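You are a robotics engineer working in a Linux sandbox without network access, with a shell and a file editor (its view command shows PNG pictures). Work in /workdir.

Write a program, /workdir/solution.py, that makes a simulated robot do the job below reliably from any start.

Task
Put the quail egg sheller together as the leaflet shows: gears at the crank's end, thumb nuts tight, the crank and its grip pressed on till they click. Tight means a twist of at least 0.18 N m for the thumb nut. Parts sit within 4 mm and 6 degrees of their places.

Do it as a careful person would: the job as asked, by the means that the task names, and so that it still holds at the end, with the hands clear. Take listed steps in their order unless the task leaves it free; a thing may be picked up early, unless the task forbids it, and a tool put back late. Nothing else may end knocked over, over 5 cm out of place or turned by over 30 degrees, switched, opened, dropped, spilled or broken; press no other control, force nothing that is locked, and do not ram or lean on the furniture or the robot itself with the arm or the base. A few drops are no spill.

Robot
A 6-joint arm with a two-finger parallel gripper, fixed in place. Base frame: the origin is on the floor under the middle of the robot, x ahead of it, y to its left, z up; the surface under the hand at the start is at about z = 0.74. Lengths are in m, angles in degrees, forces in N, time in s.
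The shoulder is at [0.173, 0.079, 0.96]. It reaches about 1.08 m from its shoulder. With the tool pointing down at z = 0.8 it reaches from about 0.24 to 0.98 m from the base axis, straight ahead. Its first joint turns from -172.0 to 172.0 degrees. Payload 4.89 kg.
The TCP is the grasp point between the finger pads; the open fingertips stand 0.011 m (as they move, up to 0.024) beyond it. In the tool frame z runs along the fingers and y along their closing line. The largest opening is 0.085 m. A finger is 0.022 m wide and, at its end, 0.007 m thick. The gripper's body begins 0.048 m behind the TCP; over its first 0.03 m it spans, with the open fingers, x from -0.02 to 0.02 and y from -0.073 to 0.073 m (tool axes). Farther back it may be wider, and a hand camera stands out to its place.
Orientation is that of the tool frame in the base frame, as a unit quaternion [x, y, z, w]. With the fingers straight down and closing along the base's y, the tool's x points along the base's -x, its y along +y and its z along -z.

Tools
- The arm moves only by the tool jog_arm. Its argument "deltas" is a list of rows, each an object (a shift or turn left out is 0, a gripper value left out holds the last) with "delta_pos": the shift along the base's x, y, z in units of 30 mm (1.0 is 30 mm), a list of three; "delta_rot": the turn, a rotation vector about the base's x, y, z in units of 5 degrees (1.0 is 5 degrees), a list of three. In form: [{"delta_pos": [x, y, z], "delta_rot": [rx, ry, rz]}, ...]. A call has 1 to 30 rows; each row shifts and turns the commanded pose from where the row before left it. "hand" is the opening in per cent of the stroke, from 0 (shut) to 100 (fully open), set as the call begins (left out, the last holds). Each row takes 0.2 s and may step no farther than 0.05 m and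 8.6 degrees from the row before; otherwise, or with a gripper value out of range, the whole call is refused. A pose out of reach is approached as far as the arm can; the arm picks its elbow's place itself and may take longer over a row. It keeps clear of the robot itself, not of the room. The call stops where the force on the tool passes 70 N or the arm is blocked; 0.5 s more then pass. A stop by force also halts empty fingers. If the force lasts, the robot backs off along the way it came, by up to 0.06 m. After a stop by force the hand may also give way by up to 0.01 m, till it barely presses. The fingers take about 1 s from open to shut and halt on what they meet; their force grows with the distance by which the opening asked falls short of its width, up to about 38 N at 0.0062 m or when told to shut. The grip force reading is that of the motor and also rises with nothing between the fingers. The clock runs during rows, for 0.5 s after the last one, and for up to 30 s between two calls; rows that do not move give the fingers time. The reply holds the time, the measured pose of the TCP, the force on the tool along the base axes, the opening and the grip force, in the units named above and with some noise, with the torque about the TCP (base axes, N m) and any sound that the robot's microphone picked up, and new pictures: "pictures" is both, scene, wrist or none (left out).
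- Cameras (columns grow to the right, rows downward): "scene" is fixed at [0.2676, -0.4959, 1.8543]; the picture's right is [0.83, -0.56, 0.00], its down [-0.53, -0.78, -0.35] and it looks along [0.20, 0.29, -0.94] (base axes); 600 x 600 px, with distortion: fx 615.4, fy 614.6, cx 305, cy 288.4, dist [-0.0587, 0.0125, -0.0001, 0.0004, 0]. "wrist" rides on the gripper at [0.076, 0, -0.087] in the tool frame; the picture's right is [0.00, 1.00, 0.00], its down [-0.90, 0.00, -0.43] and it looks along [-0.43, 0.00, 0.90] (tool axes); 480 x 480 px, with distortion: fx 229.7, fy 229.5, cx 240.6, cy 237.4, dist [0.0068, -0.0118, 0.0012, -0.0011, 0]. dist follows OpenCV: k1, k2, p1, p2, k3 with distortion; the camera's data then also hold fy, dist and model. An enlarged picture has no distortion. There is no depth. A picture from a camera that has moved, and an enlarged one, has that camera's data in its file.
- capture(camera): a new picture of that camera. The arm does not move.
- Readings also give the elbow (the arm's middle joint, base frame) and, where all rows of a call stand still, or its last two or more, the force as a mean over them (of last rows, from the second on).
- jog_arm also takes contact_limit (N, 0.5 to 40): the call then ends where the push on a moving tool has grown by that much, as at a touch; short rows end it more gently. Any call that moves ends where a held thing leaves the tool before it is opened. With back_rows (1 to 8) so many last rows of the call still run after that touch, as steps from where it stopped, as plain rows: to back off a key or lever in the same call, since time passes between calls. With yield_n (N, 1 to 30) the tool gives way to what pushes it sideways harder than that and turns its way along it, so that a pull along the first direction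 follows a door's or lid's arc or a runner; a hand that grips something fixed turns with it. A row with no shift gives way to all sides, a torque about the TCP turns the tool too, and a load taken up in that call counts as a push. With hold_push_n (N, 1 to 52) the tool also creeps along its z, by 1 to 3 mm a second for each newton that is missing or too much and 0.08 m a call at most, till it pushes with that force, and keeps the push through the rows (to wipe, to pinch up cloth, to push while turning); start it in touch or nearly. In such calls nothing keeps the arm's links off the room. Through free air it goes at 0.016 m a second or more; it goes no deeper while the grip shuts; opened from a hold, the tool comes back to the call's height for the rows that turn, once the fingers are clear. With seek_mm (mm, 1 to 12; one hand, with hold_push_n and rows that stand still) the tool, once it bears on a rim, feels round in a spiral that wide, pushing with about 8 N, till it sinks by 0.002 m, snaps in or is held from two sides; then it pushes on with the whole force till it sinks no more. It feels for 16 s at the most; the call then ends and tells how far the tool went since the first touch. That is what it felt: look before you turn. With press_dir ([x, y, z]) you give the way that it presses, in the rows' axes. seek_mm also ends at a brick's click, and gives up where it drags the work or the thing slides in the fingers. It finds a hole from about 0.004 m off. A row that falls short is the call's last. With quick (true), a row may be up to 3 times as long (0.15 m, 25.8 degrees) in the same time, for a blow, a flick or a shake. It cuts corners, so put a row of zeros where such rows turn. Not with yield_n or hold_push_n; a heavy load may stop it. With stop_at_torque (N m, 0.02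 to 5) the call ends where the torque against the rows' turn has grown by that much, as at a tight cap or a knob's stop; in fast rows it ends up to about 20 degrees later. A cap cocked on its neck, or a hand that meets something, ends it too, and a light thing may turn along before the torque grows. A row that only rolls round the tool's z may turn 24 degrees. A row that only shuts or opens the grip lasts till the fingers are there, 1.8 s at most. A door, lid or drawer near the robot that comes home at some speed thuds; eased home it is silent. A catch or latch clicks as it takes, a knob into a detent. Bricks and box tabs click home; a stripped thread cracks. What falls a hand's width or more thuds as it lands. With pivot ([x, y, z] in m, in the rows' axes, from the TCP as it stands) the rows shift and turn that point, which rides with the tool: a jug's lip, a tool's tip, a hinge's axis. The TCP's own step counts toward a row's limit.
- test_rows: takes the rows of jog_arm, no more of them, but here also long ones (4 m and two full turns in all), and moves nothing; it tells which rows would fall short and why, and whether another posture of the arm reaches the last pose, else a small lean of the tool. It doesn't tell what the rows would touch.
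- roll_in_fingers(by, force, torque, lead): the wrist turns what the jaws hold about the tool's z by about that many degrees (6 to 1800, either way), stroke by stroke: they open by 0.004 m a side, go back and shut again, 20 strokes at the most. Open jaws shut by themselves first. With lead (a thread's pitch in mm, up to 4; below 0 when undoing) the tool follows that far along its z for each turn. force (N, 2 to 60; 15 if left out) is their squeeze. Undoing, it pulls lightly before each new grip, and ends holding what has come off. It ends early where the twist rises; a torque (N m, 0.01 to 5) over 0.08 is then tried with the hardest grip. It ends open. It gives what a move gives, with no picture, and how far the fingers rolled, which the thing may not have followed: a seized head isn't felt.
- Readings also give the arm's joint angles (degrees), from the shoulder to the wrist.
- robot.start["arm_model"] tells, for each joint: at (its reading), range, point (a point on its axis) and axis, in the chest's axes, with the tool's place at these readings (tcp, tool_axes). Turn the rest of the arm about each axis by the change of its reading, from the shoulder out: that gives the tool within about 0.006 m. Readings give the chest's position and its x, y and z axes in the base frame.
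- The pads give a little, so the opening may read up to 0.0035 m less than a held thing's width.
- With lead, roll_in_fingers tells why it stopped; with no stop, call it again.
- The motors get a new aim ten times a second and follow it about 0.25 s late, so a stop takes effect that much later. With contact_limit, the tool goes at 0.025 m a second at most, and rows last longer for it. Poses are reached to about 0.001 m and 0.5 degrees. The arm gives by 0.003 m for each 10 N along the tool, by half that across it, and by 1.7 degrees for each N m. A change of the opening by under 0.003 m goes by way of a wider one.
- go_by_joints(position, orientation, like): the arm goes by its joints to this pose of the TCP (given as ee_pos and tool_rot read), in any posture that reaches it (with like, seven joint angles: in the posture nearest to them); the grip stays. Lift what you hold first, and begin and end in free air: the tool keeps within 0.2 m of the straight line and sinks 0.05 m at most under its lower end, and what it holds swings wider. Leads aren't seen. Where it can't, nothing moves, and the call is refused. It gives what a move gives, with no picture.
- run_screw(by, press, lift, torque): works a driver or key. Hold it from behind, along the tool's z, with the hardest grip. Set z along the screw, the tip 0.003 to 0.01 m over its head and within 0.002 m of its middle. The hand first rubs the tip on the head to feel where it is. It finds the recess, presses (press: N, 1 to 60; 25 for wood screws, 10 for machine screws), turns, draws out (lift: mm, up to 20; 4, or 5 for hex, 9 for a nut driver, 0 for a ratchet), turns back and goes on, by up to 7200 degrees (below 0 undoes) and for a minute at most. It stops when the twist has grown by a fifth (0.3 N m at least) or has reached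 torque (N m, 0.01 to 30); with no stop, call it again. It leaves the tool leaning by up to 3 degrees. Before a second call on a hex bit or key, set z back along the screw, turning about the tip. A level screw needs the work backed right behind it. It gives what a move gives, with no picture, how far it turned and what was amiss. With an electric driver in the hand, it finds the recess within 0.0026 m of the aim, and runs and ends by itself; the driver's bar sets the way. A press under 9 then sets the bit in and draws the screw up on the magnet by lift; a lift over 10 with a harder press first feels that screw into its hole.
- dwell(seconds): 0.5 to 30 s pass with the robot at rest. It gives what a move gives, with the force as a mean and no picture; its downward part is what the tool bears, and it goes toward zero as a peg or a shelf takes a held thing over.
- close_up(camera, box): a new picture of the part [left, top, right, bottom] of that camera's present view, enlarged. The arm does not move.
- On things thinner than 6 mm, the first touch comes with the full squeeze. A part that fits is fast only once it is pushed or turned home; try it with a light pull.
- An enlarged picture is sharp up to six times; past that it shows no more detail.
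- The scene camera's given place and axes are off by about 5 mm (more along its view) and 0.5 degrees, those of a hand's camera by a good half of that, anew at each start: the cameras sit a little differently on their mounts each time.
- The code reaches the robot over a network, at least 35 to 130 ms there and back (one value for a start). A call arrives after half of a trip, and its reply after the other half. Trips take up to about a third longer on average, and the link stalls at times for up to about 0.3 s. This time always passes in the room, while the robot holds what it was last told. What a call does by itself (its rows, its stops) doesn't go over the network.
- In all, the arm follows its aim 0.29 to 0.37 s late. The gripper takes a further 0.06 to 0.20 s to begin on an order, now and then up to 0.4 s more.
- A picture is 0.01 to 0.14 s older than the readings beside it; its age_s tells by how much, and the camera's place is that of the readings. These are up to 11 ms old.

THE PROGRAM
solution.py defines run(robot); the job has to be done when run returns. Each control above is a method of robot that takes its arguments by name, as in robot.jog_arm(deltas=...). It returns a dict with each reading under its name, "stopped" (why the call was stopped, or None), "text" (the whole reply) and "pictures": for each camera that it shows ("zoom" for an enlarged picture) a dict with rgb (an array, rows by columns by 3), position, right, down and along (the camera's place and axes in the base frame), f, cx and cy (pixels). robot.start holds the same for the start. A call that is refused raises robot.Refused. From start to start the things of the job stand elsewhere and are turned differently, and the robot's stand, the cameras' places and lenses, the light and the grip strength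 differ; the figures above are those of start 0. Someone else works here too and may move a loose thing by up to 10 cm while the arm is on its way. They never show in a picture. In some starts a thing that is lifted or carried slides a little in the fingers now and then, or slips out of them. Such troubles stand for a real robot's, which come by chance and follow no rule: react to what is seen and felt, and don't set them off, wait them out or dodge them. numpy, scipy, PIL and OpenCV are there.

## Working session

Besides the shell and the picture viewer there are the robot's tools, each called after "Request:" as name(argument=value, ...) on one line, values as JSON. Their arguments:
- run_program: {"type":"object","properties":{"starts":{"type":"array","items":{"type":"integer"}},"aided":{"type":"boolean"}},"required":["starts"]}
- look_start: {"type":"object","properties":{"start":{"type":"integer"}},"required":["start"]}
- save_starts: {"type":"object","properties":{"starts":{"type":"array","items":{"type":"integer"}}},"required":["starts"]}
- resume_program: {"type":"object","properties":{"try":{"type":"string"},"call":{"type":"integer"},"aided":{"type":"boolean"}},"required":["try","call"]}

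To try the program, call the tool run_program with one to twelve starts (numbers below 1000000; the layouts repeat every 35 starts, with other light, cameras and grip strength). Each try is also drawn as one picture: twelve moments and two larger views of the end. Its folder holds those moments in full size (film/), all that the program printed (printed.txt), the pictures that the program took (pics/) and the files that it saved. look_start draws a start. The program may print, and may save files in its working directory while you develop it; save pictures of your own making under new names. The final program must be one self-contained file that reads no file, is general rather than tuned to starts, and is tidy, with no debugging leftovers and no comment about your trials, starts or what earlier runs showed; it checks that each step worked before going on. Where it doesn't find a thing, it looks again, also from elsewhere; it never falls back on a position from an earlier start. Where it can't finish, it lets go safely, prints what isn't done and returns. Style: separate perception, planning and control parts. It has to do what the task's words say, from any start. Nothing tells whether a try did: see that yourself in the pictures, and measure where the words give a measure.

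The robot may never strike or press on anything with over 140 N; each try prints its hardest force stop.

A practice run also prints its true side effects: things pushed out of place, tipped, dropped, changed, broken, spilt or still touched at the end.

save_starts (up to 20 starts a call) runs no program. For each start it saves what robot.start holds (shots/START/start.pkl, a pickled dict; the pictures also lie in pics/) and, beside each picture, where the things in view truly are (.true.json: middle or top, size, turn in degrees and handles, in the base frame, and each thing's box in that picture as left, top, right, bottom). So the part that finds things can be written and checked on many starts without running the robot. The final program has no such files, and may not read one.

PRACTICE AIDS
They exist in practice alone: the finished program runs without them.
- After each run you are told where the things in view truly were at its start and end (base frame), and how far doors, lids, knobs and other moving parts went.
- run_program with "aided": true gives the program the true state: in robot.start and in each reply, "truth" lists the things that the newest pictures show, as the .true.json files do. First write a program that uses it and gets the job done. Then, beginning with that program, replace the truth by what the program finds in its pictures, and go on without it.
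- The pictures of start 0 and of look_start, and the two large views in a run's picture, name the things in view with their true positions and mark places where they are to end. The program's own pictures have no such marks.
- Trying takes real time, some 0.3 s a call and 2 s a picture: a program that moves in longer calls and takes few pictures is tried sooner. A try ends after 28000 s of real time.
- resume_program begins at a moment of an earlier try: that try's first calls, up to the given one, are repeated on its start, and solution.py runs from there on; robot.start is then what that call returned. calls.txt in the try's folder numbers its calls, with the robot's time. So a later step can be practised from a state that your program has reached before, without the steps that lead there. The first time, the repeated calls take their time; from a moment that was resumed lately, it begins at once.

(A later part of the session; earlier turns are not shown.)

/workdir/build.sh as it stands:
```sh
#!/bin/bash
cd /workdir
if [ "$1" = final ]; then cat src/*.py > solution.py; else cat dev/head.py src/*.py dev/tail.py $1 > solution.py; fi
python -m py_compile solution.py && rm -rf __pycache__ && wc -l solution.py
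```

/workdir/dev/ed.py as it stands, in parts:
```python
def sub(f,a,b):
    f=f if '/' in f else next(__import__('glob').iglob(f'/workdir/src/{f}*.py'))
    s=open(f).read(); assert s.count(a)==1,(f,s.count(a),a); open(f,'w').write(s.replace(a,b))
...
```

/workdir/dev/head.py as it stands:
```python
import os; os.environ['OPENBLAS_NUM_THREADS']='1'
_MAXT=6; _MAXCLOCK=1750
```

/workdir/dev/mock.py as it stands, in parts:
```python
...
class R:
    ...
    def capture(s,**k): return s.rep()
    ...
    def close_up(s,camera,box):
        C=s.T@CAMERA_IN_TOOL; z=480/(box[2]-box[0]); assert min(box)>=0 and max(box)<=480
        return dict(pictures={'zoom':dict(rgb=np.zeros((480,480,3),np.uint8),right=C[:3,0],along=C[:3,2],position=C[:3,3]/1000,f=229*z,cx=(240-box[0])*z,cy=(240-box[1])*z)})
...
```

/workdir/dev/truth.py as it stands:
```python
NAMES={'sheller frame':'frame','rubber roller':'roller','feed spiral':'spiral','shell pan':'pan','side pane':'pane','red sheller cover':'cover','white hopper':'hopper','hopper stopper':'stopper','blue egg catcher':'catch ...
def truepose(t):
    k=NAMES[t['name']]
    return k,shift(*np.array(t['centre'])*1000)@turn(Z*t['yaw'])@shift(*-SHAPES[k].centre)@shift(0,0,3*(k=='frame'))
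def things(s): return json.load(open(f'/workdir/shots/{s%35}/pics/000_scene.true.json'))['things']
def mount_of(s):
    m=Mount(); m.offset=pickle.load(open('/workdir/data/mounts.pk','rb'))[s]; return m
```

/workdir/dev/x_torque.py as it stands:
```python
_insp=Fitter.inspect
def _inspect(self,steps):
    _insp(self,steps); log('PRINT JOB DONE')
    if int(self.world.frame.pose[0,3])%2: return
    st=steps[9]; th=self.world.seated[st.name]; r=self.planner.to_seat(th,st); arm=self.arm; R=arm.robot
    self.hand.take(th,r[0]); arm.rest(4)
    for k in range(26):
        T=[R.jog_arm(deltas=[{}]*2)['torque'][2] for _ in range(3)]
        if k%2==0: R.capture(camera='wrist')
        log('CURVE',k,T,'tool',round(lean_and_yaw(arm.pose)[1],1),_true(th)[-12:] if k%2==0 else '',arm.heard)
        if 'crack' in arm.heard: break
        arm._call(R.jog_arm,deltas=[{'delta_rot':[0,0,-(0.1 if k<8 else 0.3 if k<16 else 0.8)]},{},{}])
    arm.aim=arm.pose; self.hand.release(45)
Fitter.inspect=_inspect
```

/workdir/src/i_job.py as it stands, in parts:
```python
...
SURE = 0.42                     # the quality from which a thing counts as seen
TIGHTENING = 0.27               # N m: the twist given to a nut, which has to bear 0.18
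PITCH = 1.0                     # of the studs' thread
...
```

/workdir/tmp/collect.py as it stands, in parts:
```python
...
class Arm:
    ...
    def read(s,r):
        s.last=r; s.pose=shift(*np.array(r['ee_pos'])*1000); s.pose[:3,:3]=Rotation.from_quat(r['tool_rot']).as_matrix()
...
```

```bash
cd /workdir && cat src/d_search.py; cat tmp/pp.py; cat tmp/pr.sh; cat tmp/st.py; ls runs
```

```text
# ==================================================================================================
# Perception: searching the table for a kind of thing
# ==================================================================================================

EDGE_WAYS, CHART_TOP = 12, 122.0
ON_SHELLER = (15, 60, COVER_TOP - 2)    # heights at which a fallen part can come to lie in or on the sheller
OVERHEAD = Camera(from_axes(X, -Z, 3000 * Z), 1.0, (50, 50), (100, 100), Mount(), ())


class Stance:
    """A way for a thing to lie on level 0, with marks on its edges, on its skin and round it."""

    def __init__(self, shape, pose):
        self.pose = shift(*-apply(pose, shape.centre)[:2], -apply(pose, shape.corners)[:, 2].min()) @ pose
        points, tangents = outline(OVERHEAD, shape, self.pose, (), 300)
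        marks = np.column_stack([apply(self.pose, points), tangents @ pose[:3, :3].T])
        marks = thinned(marks[(np.abs(marks[:, 5]) < 0.9) & (marks[:, 2] < CHART_TOP)], 30 + shape.radius / 2)
        self.edges, self.ways = marks[:, :3], heading(marks[:, 3:].T)
        points = apply(self.pose, shape.points)
        low = points[points[:, 2] < CHART_TOP]
        self.skin = low[:30]
        beyond = low + unit(low * (1, 1, 0)) * 12
        clear = cKDTree(points[:, :2]).query(beyond[:, :2])[0] > 8
        self.round = beyond[clear][:16]


@functools.lru_cache(maxsize=None)
def stances(kind, ups, tilts):
    """The stances of a kind for so many of its up directions, each tilted by these angles."""
    found = {}
    for up, tilt, way in itertools.product(kind.ups[:ups], tilts, range(90, 450, 180 if kind.long else 90)):
        pose = turn(towards(way) * tilt) @ swing(up, Z)
        key = tuple(pose[2, :3].round(2)) if kind.axis is None else round(angle_between(pose[2, :3], kind.axis) / 3)
        found.setdefault(key, pose)
    return [Stance(kind.shape, pose) for pose in found.values()]


class Chart:
    """The colours and edges of some views, laid over a grid on the table at any height above it."""

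    def __init__(self, views, low, high, table, cell, reach):
        self.table, self.cell, self.rise = table, cell, 5.0 if cell > 2 else 2.5
        self.rim = int((reach + 12) / cell) + 2
        self.corner = np.asarray(low, float) - self.rim * cell
        self.inner = ((np.asarray(high) - low) / cell).astype(int) + 1
        self.size = tuple(self.inner + 2 * self.rim)
        self.flats = [self._flatten(view) for view in views]
        self.layers = {}

    def _flatten(self, view):
        """A view's channels as they would lie on the table, the grid's corner there, and the eye."""
        eye, fine = view.pose[:3, 3], self.cell / 2
        box = np.array([self.corner, self.corner + np.array(self.size) * self.cell])
        box = np.clip(np.r_[box, box + (box - eye[:2]) * 0.4], eye[:2] - 650, eye[:2] + 650)
        corner, size = box.min(0), (np.ptp(box, axis=0) / fine).astype(int) + 2
        lens = np.array([[view.f, 0, view.middle[0]], [0, view.f, view.middle[1]], [0, 0, 1]])
        grid = np.array([[fine, 0, corner[0]], [0, fine, corner[1]], [0, 0, self.table], [0, 0, 1]])
        blur = max(0.4 * fine * view.f / (eye[2] - self.table), 0.5)
        rgb, seen = (cv2.warpPerspective(image, lens @ inverse(view.pose)[:3] @ grid, tuple(size),
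                                         flags=cv2.INTER_LINEAR | cv2.WARP_INVERSE_MAP)
                     for image in (cv2.GaussianBlur(view.rgb, (0, 0), blur), view.unscreened()))
        seen = cv2.erode(seen, np.ones((7, 7), np.uint8))

        def pooled(image):
            return cv2.GaussianBlur(image * seen, (0, 0), 1.2)[::2, ::2]

        tones = np.sqrt(rgb + np.float32(12)) * 22
        dx, dy = (cv2.Scharr(tones, -1, *order, scale=1 / 32) for order in ((1, 0), (0, 1)))
        xx, yy, xy = (pooled((a * b) @ np.ones(3, np.float32)) for a, b in ((dx, dx), (dy, dy), (dx, dy)))
        channels = {"seen": pooled(seen), "cos": (xx - yy) / (xx + yy + 60), "sin": 2 * xy / (xx + yy + 60)}
        channels.update({colour: pooled(image) for colour, image in likeness(rgb, COLOURS).items()})
        return {name: (100 * image).astype(np.int16) for name, image in channels.items()}, corner, eye

    def layer(self, channel, level):
        """A channel in per cent: a colour's name, or the number of the way that an edge runs."""
        if (channel, level) not in self.layers:
            if len(self.layers) * np.prod(self.size) > 2.5e7:
                self.layers.clear()
            self.layers[channel, level] = self._draw(channel, level)
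        return self.layers[channel, level]

    def _draw(self, channel, level):
        if not isinstance(channel, str):
            across = 2 * np.pi * channel / EDGE_WAYS + np.pi
            return cv2.addWeighted(self.layer("cos", level), np.cos(across),
                                   self.layer("sin", level), np.sin(across), 0)
        total = 0
        for channels, corner, eye in self.flats:
            grow = 1 / max(1 - level * self.rise / (eye[2] - self.table), 0.05)
            start = (eye[:2] + (self.corner - eye[:2]) * grow - corner) / self.cell
            total += cv2.warpAffine(channels[channel], np.column_stack([grow * np.eye(2), start]), self.size,
                                    flags=cv2.INTER_LINEAR | cv2.WARP_INVERSE_MAP)
        return total if channel == "seen" else cv2.divide(total, self.layer("seen", level) + 30, scale=100)

    def _mean(self, channels, points):
        """For each place of the grid, the mean of these channels at these points round it."""
        total = np.zeros(self.inner[::-1], np.int16)
        cells = np.round(points / (self.cell, self.cell, self.rise)).astype(int) + (self.rim, self.rim, 0)
        columns, rows = self.inner.tolist()
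        for channel, (x, y, level) in zip(channels, cells.tolist()):
            total += self.layer(channel, level)[y:y + rows, x:x + columns]
        return total * np.float32(0.01 / len(points))

    def guesses(self, kind, ups, tilts, heights, known=()):
        """Poses at which the chart looks like a thing of this kind, the likeliest first."""
        free = np.ones(self.inner[::-1], np.float32)
        for thing in known:
            cells = np.round((thing.points[:, :2] - self.corner) / self.cell).astype(np.int32) - self.rim
            cv2.fillConvexPoly(free, cv2.convexHull(cells), 0.4)
        found = []
        for height, stance in itertools.product(heights, stances(kind, ups, tilts)):
            spins = kind.axis is None or abs(stance.pose[2, :3] @ kind.axis) < 0.999
            for yaw in np.arange(*kind.yaws, np.clip(130 * self.cell / kind.shape.radius, 2, 20)) if spins else [0]:
                place = shift(z=height) @ turn(Z * yaw)
                score = self._score(kind, stance, place, yaw) * free
                for _ in range(2 if spins else 6):
                    _, best, _, cell = cv2.minMaxLoc(score)
                    spot = self.corner + np.add(cell, self.rim) * self.cell
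                    found.append((best, shift(*spot, self.table) @ place @ stance.pose))
                    cv2.circle(score, cell, int(15 / self.cell), 0, -1)
        return [pose for _, pose in sorted(found, key=lambda guess: -guess[0])]

    def _score(self, kind, stance, place, yaw):
        channels = np.round((stance.ways + yaw) / 180 * EDGE_WAYS).astype(int) % EDGE_WAYS
        score = self._mean(channels.tolist(), apply(place, stance.edges)) + 0.1
        for colour, share in kind.paint.items():
            painted = self._mean(itertools.repeat(colour), apply(place, stance.skin))
            score *= np.clip(painted / share, 0.2, 1)
            if colour in ("wood", "dark"):
                score *= 1 - 0.8 * self._mean(itertools.repeat(colour), apply(place, stance.round))
        return score * (0.1 + self._mean(itertools.repeat("ground"), apply(place, stance.round)) ** 2)


def quality(views, kind, pose, screens=()):
    """How well, from 0 to 1, the edges and colours in the views bear out a thing at a pose."""
    points = apply(pose, kind.shape.points[:150])
    colours = [sample(view.rgb, view.project(points)[None])[0, view.shows(points, screens)] for view in views]
    colours = np.concatenate(colours)
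    if len(colours) < 15:
        return 0.0
    painted = min([1.0] + [shares.mean() / kind.paint[colour]
                           for colour, shares in likeness(colours, kind.paint).items()])
    return support(views, kind.shape, pose, screens) * (0.3 + 0.7 * painted)


def screens_near(thing, things):
    return [other.triangles for other in things if other is not thing
            and length(other.centre - thing.centre) < other.kind.shape.radius + thing.kind.shape.radius + 40]


class Occupied:
    """The room that the known things take up."""

    def __init__(self, things):
        self.tree = cKDTree(np.concatenate([np.zeros((1, 3))] + [thing.points for thing in things]))

    def clashes(self, kind, pose):
        points = apply(pose, kind.shape.points[:200])
        upper = points[points[:, 2] >= np.median(points[:, 2])]
        return np.isfinite(self.tree.query(upper, distance_upper_bound=3.0)[0]).mean() > 0.45


def ground(points, things, table):
    """The height of the table, a board or the leaflet's stand under each point."""
    heights = np.full(len(points), table)
    for thing in things:
        if thing.kind.bears or thing.kind.name == "leaflet":
            flat, corners = apply(inverse(thing.pose), points)[:, :2], thing.kind.shape.corners[:, :2]
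            over = np.all((flat > corners.min(0) + 4) & (flat < corners.max(0) - 4), axis=1)
            heights[over] = table + (BOARD if thing.kind.bears else 1.7 * flat[over, 1] - 5)
    return heights


def credit(views, thing, known, table):
    """A thing's quality, less where it would sink into the ground or lie in an unusual way."""
    kind, points = thing.kind, thing.points
    sunk = max((ground(points, known, table) - points[:, 2]).max() - 2, 0)
    unusual = len(kind.ups) > 1 and angle_between(thing.pose[2, :3], kind.ups[0]) > 60
    likelihood = (0.8 if kind.long else 0.95) if unusual else 1.0
    return quality(views, kind, thing.pose, screens_near(thing, known)) * max(1 - sunk / 20, 0) * likelihood


def unlike(kind, poses, distance, angle, count):
    """The first so many poses of which no two are both nearer and less turned than this."""
    kept = []
    for pose in poses:
        if len(kept) == count:
            break
        if not any(np.less(kind.apart(pose, other), (distance, angle)).all() for other in kept):
            kept.append(pose)
    return kept


def shortlist(kind, guesses, places, sides, variants):
    """For each of the likeliest places, the best guesses that differ much, and some that differ little."""
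    chosen, near = [], min(kind.shape.radius, 25)
    centres = np.array([apply(pose, kind.shape.centre)[:2] for pose in guesses])
    left = np.ones(len(guesses), bool)
    for _ in range(places):
        here = left & (length(centres - centres[left.argmax()]) < near)
        left &= ~here
        poses = [guesses[index] for index in np.flatnonzero(here)[:400]]
        chosen += unlike(kind, poses, np.inf, 65, sides) + unlike(kind, poses, 5, 10, variants + 1)[1:]
    return chosen


def confirm(views, kind, guesses, known, table):
    """Fits the guesses to the views, and gives those that clash with nothing as things, the best first."""
    occupied = Occupied([thing for thing in known if kind.level or not thing.kind.bears])
    doubt = LEVEL if kind.level else Doubt((8, 8, 4), (8, 8, 8))
    things = []
    for pose in guesses:
        thing = Thing(kind, pose)
        screens = screens_near(thing, known)
        showing = [view for view in views if view.contains(view.project(thing.points[:20])).mean() > 0.3]
        thing.pose = refine(showing, kind.shape, pose, screens, doubt, (3, 1.5, 0.5), 200)
        if showing and not occupied.clashes(kind, thing.pose):
            thing.quality = credit(showing, thing, known, table)
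            things.append(thing)
    return sorted(things, key=lambda thing: -thing.quality)


def spot(chart, views, kind, known, wanted, thorough=False):
    """The likeliest things of a kind on a chart of the whole table, each at a place of its own."""
    guesses = [thing.pose @ hold for thing in known if thing.kind.name == kind.holder for hold in kind.holds]
    if thorough or not guesses:
        ups = len(kind.ups) if thorough or kind.shape.radius < 20 else 1
        taken = [thing for thing in known if kind.level or not thing.kind.bears]
        charted = chart.guesses(kind, ups, (0,) if kind.long else (0, 18), kind.heights + ON_SHELLER * thorough, taken)
        guesses += shortlist(kind, charted, wanted + 2, 2 if kind.long else 3, 0)
    things = []
    for thing in confirm(views, kind, guesses, known, chart.table):
        if kind.bears or all(length(thing.centre - other.centre) > 18 for other in things):
            things.append(thing)
    if kind.bears:
        held = next(other for other in KINDS.values() if other.holder == kind.name)
        things.sort(key=lambda holder: -holder.quality - 0.5 * max(
            [thing.quality for thing in spot(chart, views, held, [holder], 1)], default=0))
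    return things


def examine(views, thing, known, table, reach=20):
    """The thing as close views show it, however it lies within so far of where it is thought to be."""
    kind, centre = thing.kind, thing.centre[:2]
    chart = Chart(views, centre - reach, centre + reach, table, 2.5 if kind.long else 1.5, kind.shape.radius)
    foot = thing.points[:, 2].min() - table
    heights = (0, 5, 10) if not kind.long else kind.heights
    lost = reach > 20 and not kind.level
    if lost:
        heights = (*heights, *ON_SHELLER)
    elif foot > max(heights) + 6:
        heights = (*heights, foot - 5, foot)
    tilts = (0,) if kind.level else (0, 5) if kind.long else (0, 12, 24) if kind.axis is not None else (0, 14)
    charted = chart.guesses(kind, len(kind.ups), tilts, heights, [other for other in known if other.kind is kind and lost])
    guesses = shortlist(kind, charted, 3 if lost else 1, 4, 3) + [thing.pose]
    guesses += [other.pose @ hold for other in known if other.kind.name == kind.holder for hold in kind.holds
                if kind.apart(other.pose @ hold, thing.pose)[0] < 16]
    found = confirm(views, kind, guesses, known, table)
    if not found:
        return Thing(kind, thing.pose)
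    end_for_end = turn((Z if kind.long else found[0].pose[:3, 0]) * 180, found[0].centre) @ found[0].pose
    rivals = [rival for rival in found + confirm(views, kind, [end_for_end], known, table)
              if rival.quality >= 0.8 * found[0].quality]
    for rival in rivals:
        rival.pose = refine(views, kind.shape, rival.pose, screens_near(rival, known),
                            LEVEL if kind.level else Doubt(), (1, 0.5, 0.3))
        rival.quality = credit(views, rival, known, table)
    return settled(views, max(rivals, key=lambda rival: rival.quality), known, table)


def settled(views, thing, known, table):
    """The thing standing flat on the ground, if the views allow that; else the thing as it is."""
    up = max((Z, -Z, Y, -Y), key=lambda way: way @ thing.pose[2, :3])
    if thing.kind.axis is X or angle_between(thing.pose[2, :3], up) > 7:
        return thing
    flat = Thing(thing.kind, swing(thing.pose[:3, :3] @ up, Z, thing.centre) @ thing.pose)
    fall = flat.points[:, 2].min() - ground(flat.points, known, table).max()
    if abs(fall) > 4:
        return thing
    flat.pose = refine(views, flat.kind.shape, shift(z=-fall) @ flat.pose, screens_near(flat, known), LEVEL)
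    flat.quality = credit(views, flat, known, table)
    return flat if flat.quality > (0.85 if flat.kind.long else 0.97) * thing.quality else thing


def in_fingers(view, kind, pose, pinch):
    """A held thing as a view shows it: as it was grasped, unless it has plainly slid about the pinch."""
    edge_on = kind.thin and abs(pose[:3, 1] @ pinch[:3, 1]) > 0.9
    doubt = Doubt((1, 1, 0.05), (0.3, 0.02, 0.3), pinch) if edge_on else Doubt((1, 1, 0.2), (1, 0.2, 0.5), pinch)
    still = Thing(kind, refine([view], kind.shape, pose, (), doubt, (1, 0.5, 0.3), 500))
    doubt, slid = Doubt((4, 1, 4), (1, 5, 0.7) if kind.long else (2, 5, 4), pinch), []
    for x, z, pitch in () if edge_on else itertools.product((-6, 0, 6), (-6, 0, 6), (-7, 0, 7)):
        guess = pinch @ shift(x, 0, z) @ turn(Y * pitch) @ inverse(pinch) @ pose
        slid.append(Thing(kind, refine([view], kind.shape, guess, (), doubt, (2, 1, 0.5, 0.3))))
    return likeliest([view], still, slid, (), 0.06 if kind.long else 0.03)


def on_seat(views, kind, seat, left_at, screens):
    """A fitted part as the views show it: on its seat, unless it plainly lies otherwise."""
    seated = Thing(kind, refine(views, kind.shape, seat, screens, Doubt((1.5, 1.5, 0.3), (0.2, 0.2, 3)), (1, 0.5, 0.3), 500))
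    others = [Thing(kind, refine(views, kind.shape, guess, screens, Doubt((3, 3, 4), (4, 4, 5))))
              for guess in (left_at, shift(z=4) @ seat, shift(z=9) @ seat)]
    return likeliest(views, seated, others, screens, 0.07)


def likeliest(views, expected, others, screens, bonus):
    """The expected thing, unless the views bear out one of the others better by more than the bonus."""
    for thing in (expected, *others):
        thing.quality = quality(views, thing.kind, thing.pose, screens)
    return max([expected, *others], key=lambda thing: thing.quality + bonus * (thing is expected))
import os; os.environ['OPENBLAS_NUM_THREADS']='1'
exec(open('dev/lib.py').read()); exec(open('dev/truth.py').read()); cv2.setNumThreads(1)
np.set_printoptions(precision=0)
def mkworld(s,upto):
    th=things(s); w=World(); W=[Thing(KINDS[truepose(t)[0]],truepose(t)[1]) for t in th]
    w.things=W+[Thing(KINDS['rack'],W[5].pose@shift(-4,-87,-10)),Thing(KINDS['board'],W[11].pose@shift(-98,0,-10))]
    for t in w.things[-2:]: t.pose[2,3]=740
    w.things.append(Thing(KINDS['leaflet'],shift(W[11].pose[0,3]+175,-150,740)@turn(Z*-90))); w.seated={'frame':W[0]}
    P=Planner(Kinematics(pickle.load(open(f'shots/{s%35}/start.pkl','rb'))),w,None)
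    for st in leaflet_steps(1 if W[0].pose[0,1]>0 else -1):
        t=sorted(w.loose(st.kind),key=lambda t:t.centre[0]*(-1 if t.kind.thin else 1))[0]
        if st.name==upto: return w,P,st,t
        t.pose=st.seat(w); w.seated[st.name]=t
def rr(r): return r and f'w{r[0].grasp.width} g{r[0].grasp.cost:.0f} '+'>'.join(f'{length(lean_and_yaw(x.tool)[0]):.0f}' for x in r)+f' t{angle_between(r[1].pose[2,:3],Z):.0f}'
if __name__=='__main__':
  name=sys.argv[1].replace('_',' '); ui=int(sys.argv[2])
  for s in map(int,sys.argv[3:]):
    w,P,st,t=mkworld(s,name); rng=np.random.default_rng(s); T=Terrain(w.without(t),740.,0); home=t.centre
    while 1:
        p=home+(w.frame.centre-home)*rng.uniform(0,1.1)+rng.normal(0,50,3); t.pose=shift(*p[:2],740)@turn(Z*rng.uniform(0,360))@Stance(t.kind.shape,swing(t.kind.ups[ui],Z)).pose
        g=ground(t.points,w.without(t),740.); t.pose[2,3]+=g.max()-740
        if np.ptp(g)<1 and T.under(t.points).max()<g.max()+1: break
    out=f'{s} {t.centre}'; t0=time.time(); sp=[]
    for i in range(4):
        r=P.to_seat(t,st,sp)
        if r: out+=' SEAT '+rr(r); break
        r=P.to_free_place(t,sp); out+=f' | {rr(r)}'
        if not r:
            S=Site(P,t,[(t.pose@l,0.) for l in t.kind.likes(15)],True); G=[g for g in GRASPS[t.kind.name] if S.best(g)]; F=list(P.open_sites(t))[-1]
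            out+=f' takes {len(G)} leaves {sum(bool(F.best(g)) for g in G)} place {P.free_place(t)} near {sorted((round(cKDTree(o.points[o.points[:,2]>t.points[:,2].min()+3]).query(t.points)[0].min()),o.kind.name) for o in w.without(t))[:2]}'; break
        t.pose=r[1].pose; sp.append(r[0].grasp)
        if t.kind.topples and t.pose[2,2]>.3: t.pose=shift(*t.centre[:2],t.points[:,2].min())@turn(Z*heading(t.pose[:3,0]))
        if t.kind.thin and abs(t.pose[2,0])>.9: R=w.all('rack')[0].pose; t.pose=R@turn(X*-6,(0,133,20))@inverse(R)@t.pose
    print(out,f'{time.time()-t0:.0f}s',flush=True)
#!/bin/bash
for d in /workdir/runs/$1_*; do echo "${d##*start}: $(grep 'PRINT\|END\|BUG' $d/log.txt | sed -e 's/^\[[0-9]* \([0-9]*\)s cpu[0-9]*\] /\1 /; s/PRINT //' | cut -c1-${2:-70} | awk '{k=$0; sub(/^[0-9]+ /,"",k); if(k==p){printf "+"} else {printf " | %s",$0}; p=k}')"; done
import glob,re,sys,numpy as np
np.set_printoptions(precision=1,suppress=True,linewidth=200)
L={};H={};S={}
v=lambda s:np.array(s.split(),float)
for f in sorted(glob.glob(f'/workdir/runs/{sys.argv[1]}_*/log.txt')):
    r=f.split('start')[1].split('/')[0]
    for l in open(f):
        if m:=re.search(r'lower => (\w+) (\w+) calls (\d+) off \[(.*?)\]',l): L.setdefault(m[2],[]).append(f"{v(m[4])[2]:.0f}"+(f"({r}:{m[3]}{'' if m[1]=='True' else 'F'})" if int(m[3])>5 or m[1]!='True' else ''))
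        if m:=re.search(r'look_at_held => (\w+) q(\S+) change \[(.*?)\] r\[(.*?)\](?: true-est \[(.*?)\])?',l):
            if np.abs(v(m[3])).max()>2 or np.abs(v(m[4])).max()>2.5 or m[5] and np.abs(v(m[5])).max()>2 or float(m[2])<0.5: H.setdefault(r,[]).append(f"{m[1]} q{m[2]} {v(m[3]).round().astype(int)} r{v(m[4]).round().astype(int)}"+(f" e{np.linalg.norm(v(m[5])):.1f}" if m[5] else ''))
        if m:=re.search(r'sits => (\w+) (?:\w+ )?(\w+) q(\S+) off \[(.*?)\] r\[(.*?)\]',l): S.setdefault(m[2],[]).append((float(m[3]),np.linalg.norm(v(m[4])),np.linalg.norm(v(m[5]))))
for k,x in L.items(): s=np.array(S.get(k,[[0,0,0]])); print(k,' '.join(x),f'| q>{s[:,0].min():.2f} d<{s[:,1].max():.1f} a<{s[:,2].max():.1f}')
for k,x in H.items(): print(k,re.sub(' +',' ','; '.join(x)).replace('[ ','['))
011_start4
011_start6
012_start12
012_start13
012_start22
012_start24
012_start26
012_start32
012_start4
012_start6
013_start6
014_start0
014_start1
014_start12
014_start13
014_start16
014_start17
014_start2
014_start20
014_start21
014_start25
014_start27
014_start34
015_start0
015_start1
015_start16
015_start17
015_start2
015_start20
015_start21
015_start23
015_start25
015_start3
015_start34
015_start7
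```

```bash
cd /workdir && ls runs/015* -d; for d in runs/015*; do echo $d; grep -h "\. roll" $d/log.txt $d/*/log.txt 2>/dev/null | sed -e 's/.*gap/gap/' | cut -c1-200; done | head -120
```

```text
runs/015_start0
runs/015_start1
runs/015_start16
runs/015_start17
runs/015_start2
runs/015_start20
runs/015_start21
runs/015_start23
runs/015_start25
runs/015_start3
runs/015_start34
runs/015_start7
runs/015_start0
gap 41.7 j154.0 fingers rolled: 1070.0 | strokes: 7
gap 41.7 j153.5 fingers rolled: 900.0 | strokes: 6
gap 41.7 j28.6 fingers rolled: 206.0 | strokes: 4 | stopped: the twist at the wrist rose to the torque asked for
gap 40.7 j32.2 fingers rolled: 0.0 | strokes: 2 | stopped: the twist at the wrist rose to the torque asked for
gap 41.2 j146.2 fingers rolled: 1070.0 | strokes: 7
gap 40.9 j146.1 fingers rolled: 900.0 | strokes: 6
gap 40.9 j14.4 fingers rolled: 201.0 | strokes: 4 | stopped: the twist at the wrist rose to the torque asked for
gap 40.9 j17.4 fingers rolled: 0.0 | strokes: 2 | stopped: the twist at the wrist rose to the torque asked for
runs/015_start1
gap 41.0 j154.4 fingers rolled: 1070.0 | strokes: 7
gap 41.0 j154.3 fingers rolled: 900.0 | strokes: 6
gap 41.0 j5.8 fingers rolled: 202.0 | strokes: 4 | stopped: the twist at the wrist rose to the torque asked for
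gap 41.0 j7.5 fingers rolled: 0.0 | strokes: 2 | stopped: the twist at the wrist rose to the torque asked for
gap 40.7 j152.2 fingers rolled: 1070.0 | strokes: 7
gap 40.7 j151.8 fingers rolled: 900.0 | strokes: 6
gap 40.7 j6.2 fingers rolled: 202.0 | strokes: 4 | stopped: the twist at the wrist rose to the torque asked for
gap 40.7 j7.6 fingers rolled: 0.0 | strokes: 2 | stopped: the twist at the wrist rose to the torque asked for
runs/015_start16
gap 41.8 j150.4 fingers rolled: 1070.0 | strokes: 7
gap 41.8 j150.3 fingers rolled: 900.0 | strokes: 6
gap 41.8 j22.0 fingers rolled: 212.0 | strokes: 4 | stopped: the twist at the wrist rose to the torque asked for
gap 40.7 j26.8 fingers rolled: 0.0 | strokes: 2 | stopped: the twist at the wrist rose to the torque asked for
gap 40.9 j150.8 fingers rolled: 1060.0 | strokes: 7
gap 40.9 j150.6 fingers rolled: 900.0 | strokes: 6
gap 40.2 j-29.9 fingers rolled: 225.0 | strokes: 4 | stopped: the twist at the wrist rose to the torque asked for
gap 41.3 j-28.9 fingers rolled: 0.0 | strokes: 2 | stopped: the twist at the wrist rose to the torque asked for
runs/015_start17
gap 42.2 j148.7 fingers rolled: 1060.0 | strokes: 7
gap 42.2 j149.2 fingers rolled: 900.0 | strokes: 6
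gap 42.2 j17.0 fingers rolled: 397.0 | strokes: 5 | stopped: the twist at the wrist rose to the torque asked for
gap 40.9 j21.7 fingers rolled: 1.0 | strokes: 2 | stopped: the twist at the wrist rose to the torque asked for
gap 42.1 j153.1 fingers rolled: 1070.0 | strokes: 7
gap 42.1 j153.8 fingers rolled: 900.0 | strokes: 6
gap 42.1 j19.6 fingers rolled: 214.0 | strokes: 4 | stopped: the twist at the wrist rose to the torque asked for
gap 41.2 j32.4 fingers rolled: 1.0 | strokes: 2 | stopped: the twist at the wrist rose to the torque asked for
runs/015_start2
gap 41.6 j150.2 fingers rolled: 1070.0 | strokes: 7
gap 41.6 j150.1 fingers rolled: 900.0 | strokes: 6
gap 41.6 j21.0 fingers rolled: 201.0 | strokes: 4 | stopped: the twist at the wrist rose to the torque asked for
gap 41.1 j22.9 fingers rolled: 0.0 | strokes: 2 | stopped: the twist at the wrist rose to the torque asked for
gap 41.1 j151.3 fingers rolled: 1070.0 | strokes: 7
gap 40.9 j151.0 fingers rolled: 900.0 | strokes: 6
gap 40.9 j18.4 fingers rolled: 201.0 | strokes: 4 | stopped: the twist at the wrist rose to the torque asked for
gap 40.9 j21.0 fingers rolled: 0.0 | strokes: 2 | stopped: the twist at the wrist rose to the torque asked for
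runs/015_start20
gap 41.9 j149.4 fingers rolled: 1060.0 | strokes: 7
gap 40.5 j148.8 fingers rolled: 900.0 | strokes: 6
gap 40.5 j-28.6 fingers rolled: 224.0 | strokes: 4 | stopped: the twist at the wrist rose to the torque asked for
gap 41.9 j-37.8 fingers rolled: 44.0 | strokes: 2 | stopped: the twist at the wrist rose to the torque asked for
gap 41.3 j-35.6 fingers rolled: 0.0 | strokes: 2 | stopped: the twist at the wrist rose to the torque asked for
gap 40.7 j153.3 fingers rolled: 1070.0 | strokes: 7
gap 40.7 j152.7 fingers rolled: 900.0 | strokes: 6
gap 41.3 j11.3 fingers rolled: 199.0 | strokes: 4 | stopped: the twist at the wrist rose to the torque asked for
gap 41.3 j15.3 fingers rolled: 0.0 | strokes: 2 | stopped: the twist at the wrist rose to the torque asked for
runs/015_start21
gap 40.7 j153.6 fingers rolled: 1070.0 | strokes: 7
gap 40.7 j153.9 fingers rolled: 900.0 | strokes: 6
gap 41.3 j8.7 fingers rolled: 200.0 | strokes: 4 | stopped: the twist at the wrist rose to the torque asked for
gap 41.3 j12.1 fingers rolled: 0.0 | strokes: 2 | stopped: the twist at the wrist rose to the torque asked for
gap 41.9 j148.9 fingers rolled: 1070.0 | strokes: 7
gap 41.9 j148.4 fingers rolled: 900.0 | strokes: 6
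gap 41.3 j-91.2 fingers rolled: 232.0 | strokes: 5 | stopped: the twist at the wrist rose to the torque asked for
gap 41.3 j-87.6 fingers rolled: 0.0 | strokes: 2 | stopped: the twist at the wrist rose to the torque asked for
runs/015_start23
gap 41.4 j154.9 fingers rolled: 1070.0 | strokes: 7
gap 41.4 j155.5 fingers rolled: 900.0 | strokes: 6
gap 41.4 j-25.9 fingers rolled: 227.0 | strokes: 4 | stopped: the twist at the wrist rose to the torque asked for
gap 40.9 j-22.0 fingers rolled: 0.0 | strokes: 2 | stopped: the twist at the wrist rose to the torque asked for
gap 40.9 j150.9 fingers rolled: 1070.0 | strokes: 7
gap 40.9 j150.7 fingers rolled: 900.0 | strokes: 6
gap 40.9 j13.1 fingers rolled: 201.0 | strokes: 4 | stopped: the twist at the wrist rose to the torque asked for
gap 40.9 j15.8 fingers rolled: 0.0 | strokes: 2 | stopped: the twist at the wrist rose to the torque asked for
runs/015_start25
gap 41.0 j149.2 fingers rolled: 1060.0 | strokes: 7
gap 41.0 j148.9 fingers rolled: 900.0 | strokes: 6
gap 41.0 j-12.7 fingers rolled: 254.0 | strokes: 5 | stopped: the twist at the wrist rose to the torque asked for
gap 41.0 j85.7 fingers rolled: 430.0 | strokes: 8 | stopped: the twist at the wrist rose to the torque asked for
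gap 41.0 j90.6 fingers rolled: 1.0 | strokes: 2 | stopped: the twist at the wrist rose to the torque asked for
gap 41.5 j153.0 fingers rolled: 1060.0 | strokes: 7
gap 41.5 j152.0 fingers rolled: 900.0 | strokes: 6
gap 41.1 j52.3 fingers rolled: 388.0 | strokes: 9 | stopped: the twist at the wrist rose to the torque asked for
gap 41.1 j53.1 fingers rolled: 0.0 | strokes: 2 | stopped: the twist at the wrist rose to the torque asked for
runs/015_start3
gap 41.5 j150.1 fingers rolled: 1060.0 | strokes: 7
gap 41.5 j150.1 fingers rolled: 900.0 | strokes: 6
gap 41.1 j-26.0 fingers rolled: 228.0 | strokes: 4 | stopped: the twist at the wrist rose to the torque asked for
gap 41.1 j-24.9 fingers rolled: 0.0 | strokes: 2 | stopped: the twist at the wrist rose to the torque asked for
gap 40.8 j147.7 fingers rolled: 1070.0 | strokes: 7
gap 40.8 j147.5 fingers rolled: 900.0 | strokes: 6
gap 40.8 j-0.5 fingers rolled: 202.0 | strokes: 4 | stopped: the twist at the wrist rose to the torque asked for
gap 40.8 j1.8 fingers rolled: 0.0 | strokes: 2 | stopped: the twist at the wrist rose to the torque asked for
runs/015_start34
gap 40.7 j150.6 fingers rolled: 1070.0 | strokes: 7
gap 40.7 j150.0 fingers rolled: 900.0 | strokes: 6
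gap 41.3 j11.1 fingers rolled: 202.0 | strokes: 4 | stopped: the twist at the wrist rose to the torque asked for
gap 41.3 j15.0 fingers rolled: 0.0 | strokes: 2 | stopped: the twist at the wrist rose to the torque asked for
gap 40.9 j151.6 fingers rolled: 1060.0 | strokes: 7
gap 40.9 j151.7 fingers rolled: 900.0 | strokes: 6
gap 40.9 j20.3 fingers rolled: 202.0 | strokes: 4 | stopped: the twist at the wrist rose to the torque asked for
gap 41.4 j24.2 fingers rolled: 0.0 | strokes: 2 | stopped: the twist at the wrist rose to the torque asked for
runs/015_start7
gap 42.2 j153.0 fingers rolled: 1060.0 | strokes: 7
gap 41.7 j152.2 fingers rolled: 900.0 | strokes: 6
gap 42.0 j7.6 fingers rolled: 251.0 | strokes: 4 | stopped: the twist at the wrist rose to the torque asked for
gap 41.3 j10.4 fingers rolled: 0.0 | strokes: 2 | stopped: the twist at the wrist rose to the torque asked for
gap 41.9 j147.6 fingers rolled: 1060.0 | strokes: 7
gap 41.8 j146.3 fingers rolled: 900.0 | strokes: 6
gap 42.1 j-79.7 fingers rolled: 230.0 | strokes: 5 | stopped: the twist at the wrist rose to the torque asked for
gap 41.3 j-76.0 fingers rolled: 0.0 | strokes: 2 | stopped: the twist at the wrist rose to the torque asked for
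```

```bash
cd /workdir; grep -h -A12 "JOB DONE" runs/015_start17/log.txt | cut -c1-260; grep -h "\. roll" runs/015_start25/log.txt | cut -c1-230; cat runs/015_start25/printed.txt | head -30; ls runs/015_start25; cat dev/mock.py | head -80
```

```text
[646 1488s cpu112] PRINT JOB DONE
[646 1488s cpu113] to_seat => width 27.4 gcost 0.0 [ 569.8 -103.3  869.1] lean[-0.1  0. ] yaw -10 open 45 rise 0 cost 1.4 -> [ 570.2 -103.   869.2] lean[-0. -0.] yaw -10 open 39 rise 0 cost 1.8
[647 1494s cpu113]   . jog_ 11 [-129.4  189.5  -89.4] {'hand': 53.41} -> [ 570.2 -104.   909.9] F [-0.1  0.1  0. ] T [0.01, 0.02, 0.0] gap 45.5 j-16.9 
[648 1494s cpu113] take => view 185
[649 1496s cpu113]   . jog_ 4 [  0.2  -0.1 -17.9] {'contact_limit': 5} -> [ 570.4 -104.1  893.6] F [-0.3  0.5  0.7] T [-0.01, 0.02, 0.02] gap 45.5 j-16.8 
[650 1499s cpu113]   . jog_ 10 [ -0.1   0.2 -24.1] {'contact_limit': 5} -> [ 570.5 -103.7  868.9] F [-0.5  0.6 -0.2] T [0.04, 0.0, -0.01] gap 45.5 j-16.8 
[651 1500s cpu113]   . jog_ 1 [0. 0. 0.] {'hand': 0.0} -> [ 570.7 -102.9  869.2] F [0.6 1.7 0.3] T [0.22, 0.0, -0.05] gap 28.2 j-16.7 
[652 1502s cpu113]   . jog_ 4 [0. 0. 0.]  -> [ 570.7 -103.   869.2] F [0.6 3.  0.5] T [0.21, 0.04, -0.06] gap 28.2 j-16.7 
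[653 1503s cpu113]   . jog_ 2 [0 0 0]  -> [ 570.7 -103.   869.2] F [0.7 3.  0.6] T [-0.18, -0.02, 0.0] gap 28.2 j-16.8 
[654 1504s cpu113]   . jog_ 2 [0 0 0]  -> [ 570.7 -103.   869.2] F [0.4 3.4 0.4] T [-0.16, -0.03, 0.02] gap 28.2 j-16.8 
[655 1505s cpu113]   . jog_ 2 [0 0 0]  -> [ 570.7 -103.   869.2] F [0.5 3.2 0.7] T [-0.11, 0.01, 0.03] gap 28.2 j-16.8 
[656 1505s cpu113] BUG Traceback (most recent call last):
  File "solution.py", line 2202, in run
[288 610s cpu76]   . roll 0  {'by': 1800, 'torque': 0.27, 'lead': 1.0} -> [ 551.4 -241.1  874.6] F [-0.1  0.  -0.1] T [-0.02, 0.02, 0.0] gap 41.0 j149.2 fingers rolled: 1060.0 | strokes: 7
[289 672s cpu76]   . roll 0  {'by': 1800, 'torque': 0.27, 'lead': 1.0} -> [ 551.9 -241.6  872.5] F [0.1 0.  0. ] T [-0.03, 0.01, 0.01] gap 41.0 j148.9 fingers rolled: 900.0 | strokes: 6
[290 720s cpu76]   . roll 0  {'by': 1800, 'torque': 0.27, 'lead': 1.0} -> [ 552.3 -241.2  871.8] F [-0.   0.1 -0.1] T [0.01, 0.04, 0.0] gap 41.0 j-12.7 fingers rolled: 254.0 | strokes: 5 | stopped: the twist at the wrist rose to t
[291 780s cpu76]   . roll 0  {'by': 1800, 'torque': 0.27, 'lead': 1.0} -> [ 552.2 -240.8  871.8] F [-0.   0.1 -0. ] T [0.02, 0.01, -0.03] gap 41.0 j85.7 fingers rolled: 430.0 | strokes: 8 | stopped: the twist at the wrist rose to 
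[292 792s cpu76]   . roll 0  {'by': 1800, 'torque': 0.27, 'lead': 1.0} -> [ 552.1 -240.9  871.9] F [ 0.1 -0.  -0.2] T [0.02, 0.02, -0.01] gap 41.0 j90.6 fingers rolled: 1.0 | strokes: 2 | stopped: the twist at the wrist rose to th
[322 910s cpu82]   . roll 0  {'by': 1800, 'torque': 0.27, 'lead': 1.0} -> [ 706.3 -116.9  872.8] F [ 0.1  0.2 -0.2] T [-0.02, 0.0, 0.0] gap 41.5 j153.0 fingers rolled: 1060.0 | strokes: 7
[323 972s cpu82]   . roll 0  {'by': 1800, 'torque': 0.27, 'lead': 1.0} -> [ 706.3 -117.3  870.5] F [-0.  -0.1  0.1] T [-0.01, -0.02, 0.03] gap 41.5 j152.0 fingers rolled: 900.0 | strokes: 6
[324 1048s cpu82]   . roll 0  {'by': 1800, 'torque': 0.27, 'lead': 1.0} -> [ 706.  -117.1  869.9] F [0.1 0.1 0.1] T [0.03, -0.01, -0.06] gap 41.1 j52.3 fingers rolled: 388.0 | strokes: 9 | stopped: the twist at the wrist rose to t
[325 1060s cpu82]   . roll 0  {'by': 1800, 'torque': 0.27, 'lead': 1.0} -> [ 706.  -117.2  869.9] F [ 0.  -0.   0.1] T [0.02, -0.01, -0.03] gap 41.1 j53.1 fingers rolled: 0.0 | strokes: 2 | stopped: the twist at the wrist rose to 
calls.txt
film
film.png
log.txt
pics
printed.txt
solution.py
v
# crude kinematic stand-in, to run the control flow without the simulator
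import sys,os,pickle,json,random
os.makedirs('/tmp/mock',exist_ok=True); os.chdir('/tmp/mock')
exec(open('/workdir/solution.py').read()); exec(open('/workdir/dev/truth.py').read())
_MAXT=99; _MAXCLOCK=1e9
S=int(sys.argv[1]); P=float(sys.argv[2]); random.seed(S)
refine=lambda views,shape,pose,*a,**k: pose.copy()
support=quality=lambda *a,**k: 0.1 if random.random()<P/4 else 0.7
def examine(views,t,*a):
    if t.kind.name!='sheller' and not t.quality: t=Thing(t.kind,next(x for x in mk() if x.kind is t.kind).pose)
    return Thing(t.kind,t.pose,0.1 if random.random()<P else 0.7)
def mk():
    W=[Thing(KINDS[truepose(t)[0]],truepose(t)[1],.7) for t in things(S)]
    return W+[Thing(KINDS['rack'],W[5].pose@shift(-4,-87,-10),.7),Thing(KINDS['board'],W[11].pose@shift(-98,0,-10),.7),Thing(KINDS['leaflet'],shift(W[11].pose[0,3]+175,-150,740)@turn(Z*-90),.7)]
def spot(chart,views,kind,known,*a): return [t for t in mk() if t.kind is kind and not any(o.kind is kind and length(o.centre-t.centre)<5 for o in known)]
def confirm(views,kind,g,*a): return [Thing(kind,g[0],.7)]
Scout.chart=lambda *a:None
class R:
    class Refused(Exception): pass
    def __init__(s):
        s.start=pickle.load(open(f'/workdir/shots/{S}/start.pkl','rb')); s.K=Kinematics(s.start); s.j=s.K.zero.copy(); s.T=s.K.tool.copy(); s.T[:3,3]=np.array(s.start['ee_pos'])*1000; s.gap=85; s.t=0; s.F=[0,0,0]
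    def rep(s,stopped=None,**k):
        j=np.zeros(7); j[s.K.moving]=s.j.round(1)
        return dict(stopped=stopped,text='',clock=s.t,ee_pos=s.T[:3,3]/1000,tool_rot=Rotation.from_matrix(s.T[:3,:3]).as_quat(),finger_gap=s.gap/1000,contact_force=s.F,torque=[0,0,.25],**{'joint angles':j},**k)
    def jog_arm(s,deltas,hand=None,**k):
        assert 1<=len(deltas)<=30; h=_S['hand']; s.t+=.5; s.F=[0,0,0]
        if hand is not None:
            f=sys._getframe()
            while f and f.f_code.co_name not in('take','twist'): f=f.f_back
            s.gap=hand*.85 if hand>0 else f.f_locals['reach'].grasp.width if 'reach' in f.f_locals else 27
        for d in deltas:
            p,r=np.array(d.get('delta_pos',[0,0,0]))*30,np.array(d.get('delta_rot',[0,0,0]))*5; assert length(p)<50 and length(r)<8.6,(p,r)
            s.T=shift(*p)@turn(r,s.T[:3,3])@s.T; s.t+=.2; j=s.K.solve(s.T,s.j)
            if j is None or (j<s.K.limits[:,0]).any() or (j>s.K.limits[:,1]).any(): log('BUG out of reach',j,s.T[:3,3])
            else: s.j=j
            if k.get('contact_limit',9)<4.5 and random.random()<P/3: return s.rep('the force on the tool changed')
            if h.world.held and random.random()<P/60: s.gap=0; return s.rep('the held thing left the tool')
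        if len(deltas)==4 and not k and hand is None and length(np.array(deltas[0]['delta_pos']))<.05: s.F=[random.gauss(0,1),random.gauss(0,1),3]
        if k.get('hold_push_n',0)>10:
            f=sys._getframe()
            while f.f_code.co_name!='click': f=f.f_back
            s.T=f.f_locals['tool'].copy()
        return s.rep(**({'heard':'snap'} if k.get('hold_push_n',0)>10 else {}))
    def capture(s,**k): return s.rep()
    def roll_in_fingers(s,**k): s.gap=41; return s.rep('twist rose to the torque asked' if random.random()<.6 else None)
    def close_up(s,camera,box):
        C=s.T@CAMERA_IN_TOOL; z=480/(box[2]-box[0]); assert min(box)>=0 and max(box)<=480
        return dict(pictures={'zoom':dict(rgb=np.zeros((480,480,3),np.uint8),right=C[:3,0],along=C[:3,2],position=C[:3,3]/1000,f=229*z,cx=(240-box[0])*z,cy=(240-box[1])*z)})
run(R())
```

```bash
cd /workdir && cat dev/ed.py && python - <<'E'
exec(open('dev/ed.py').read())
sub('i_','TIGHTENING = 0.27 ','TIGHTENING = 0.24 ')
s=open('dev/x_torque.py').read()
s=s.replace("R.capture(camera='wrist')","R.close_up(camera='wrist',box=[0,0,480,480])")
open('dev/x_torque.py','w').write(s)
E
./build.sh && (for s in 4 9; do timeout 500 python dev/mock.py $s 0.1 ; grep -c . /tmp/mock/log.txt; grep "BUG\|PRINT" /tmp/mock/log.txt | cut -c1-150 | tail -8; done); nproc
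```

```text
def sub(f,a,b):
    f=f if '/' in f else next(__import__('glob').iglob(f'/workdir/src/{f}*.py'))
    s=open(f).read(); assert s.count(a)==1,(f,s.count(a),a); open(f,'w').write(s.replace(a,b))
def between(f,a,b,new):
    f=f if '/' in f else next(__import__('glob').iglob(f'/workdir/src/{f}*.py'))
    s=open(f).read(); i=s.index(a); j=s.index(b,i+1) if b else len(s); open(f,'w').write(s[:i]+new+s[j:])
2220 solution.py
753
[123 164s cpu4] PRINT first roller: it has slipped out of the fingers
[594 799s cpu31] PRINT The sheller is put together.
837
[129 178s cpu7] PRINT second roller: the roller has been moved
[394 554s cpu24] PRINT shaft: it has slipped out of the fingers
[436 597s cpu27] PRINT shaft: it has slipped out of the fingers
[566 753s cpu46] PRINT stopper: it has slipped out of the fingers
[660 853s cpu53] PRINT The sheller is put together.
2
```

```bash
cd /workdir && sed -i 's/_MAXCLOCK=1750/_MAXCLOCK=2000/' dev/head.py && ./build.sh dev/x_torque.py
```

```text
2234 solution.py
```

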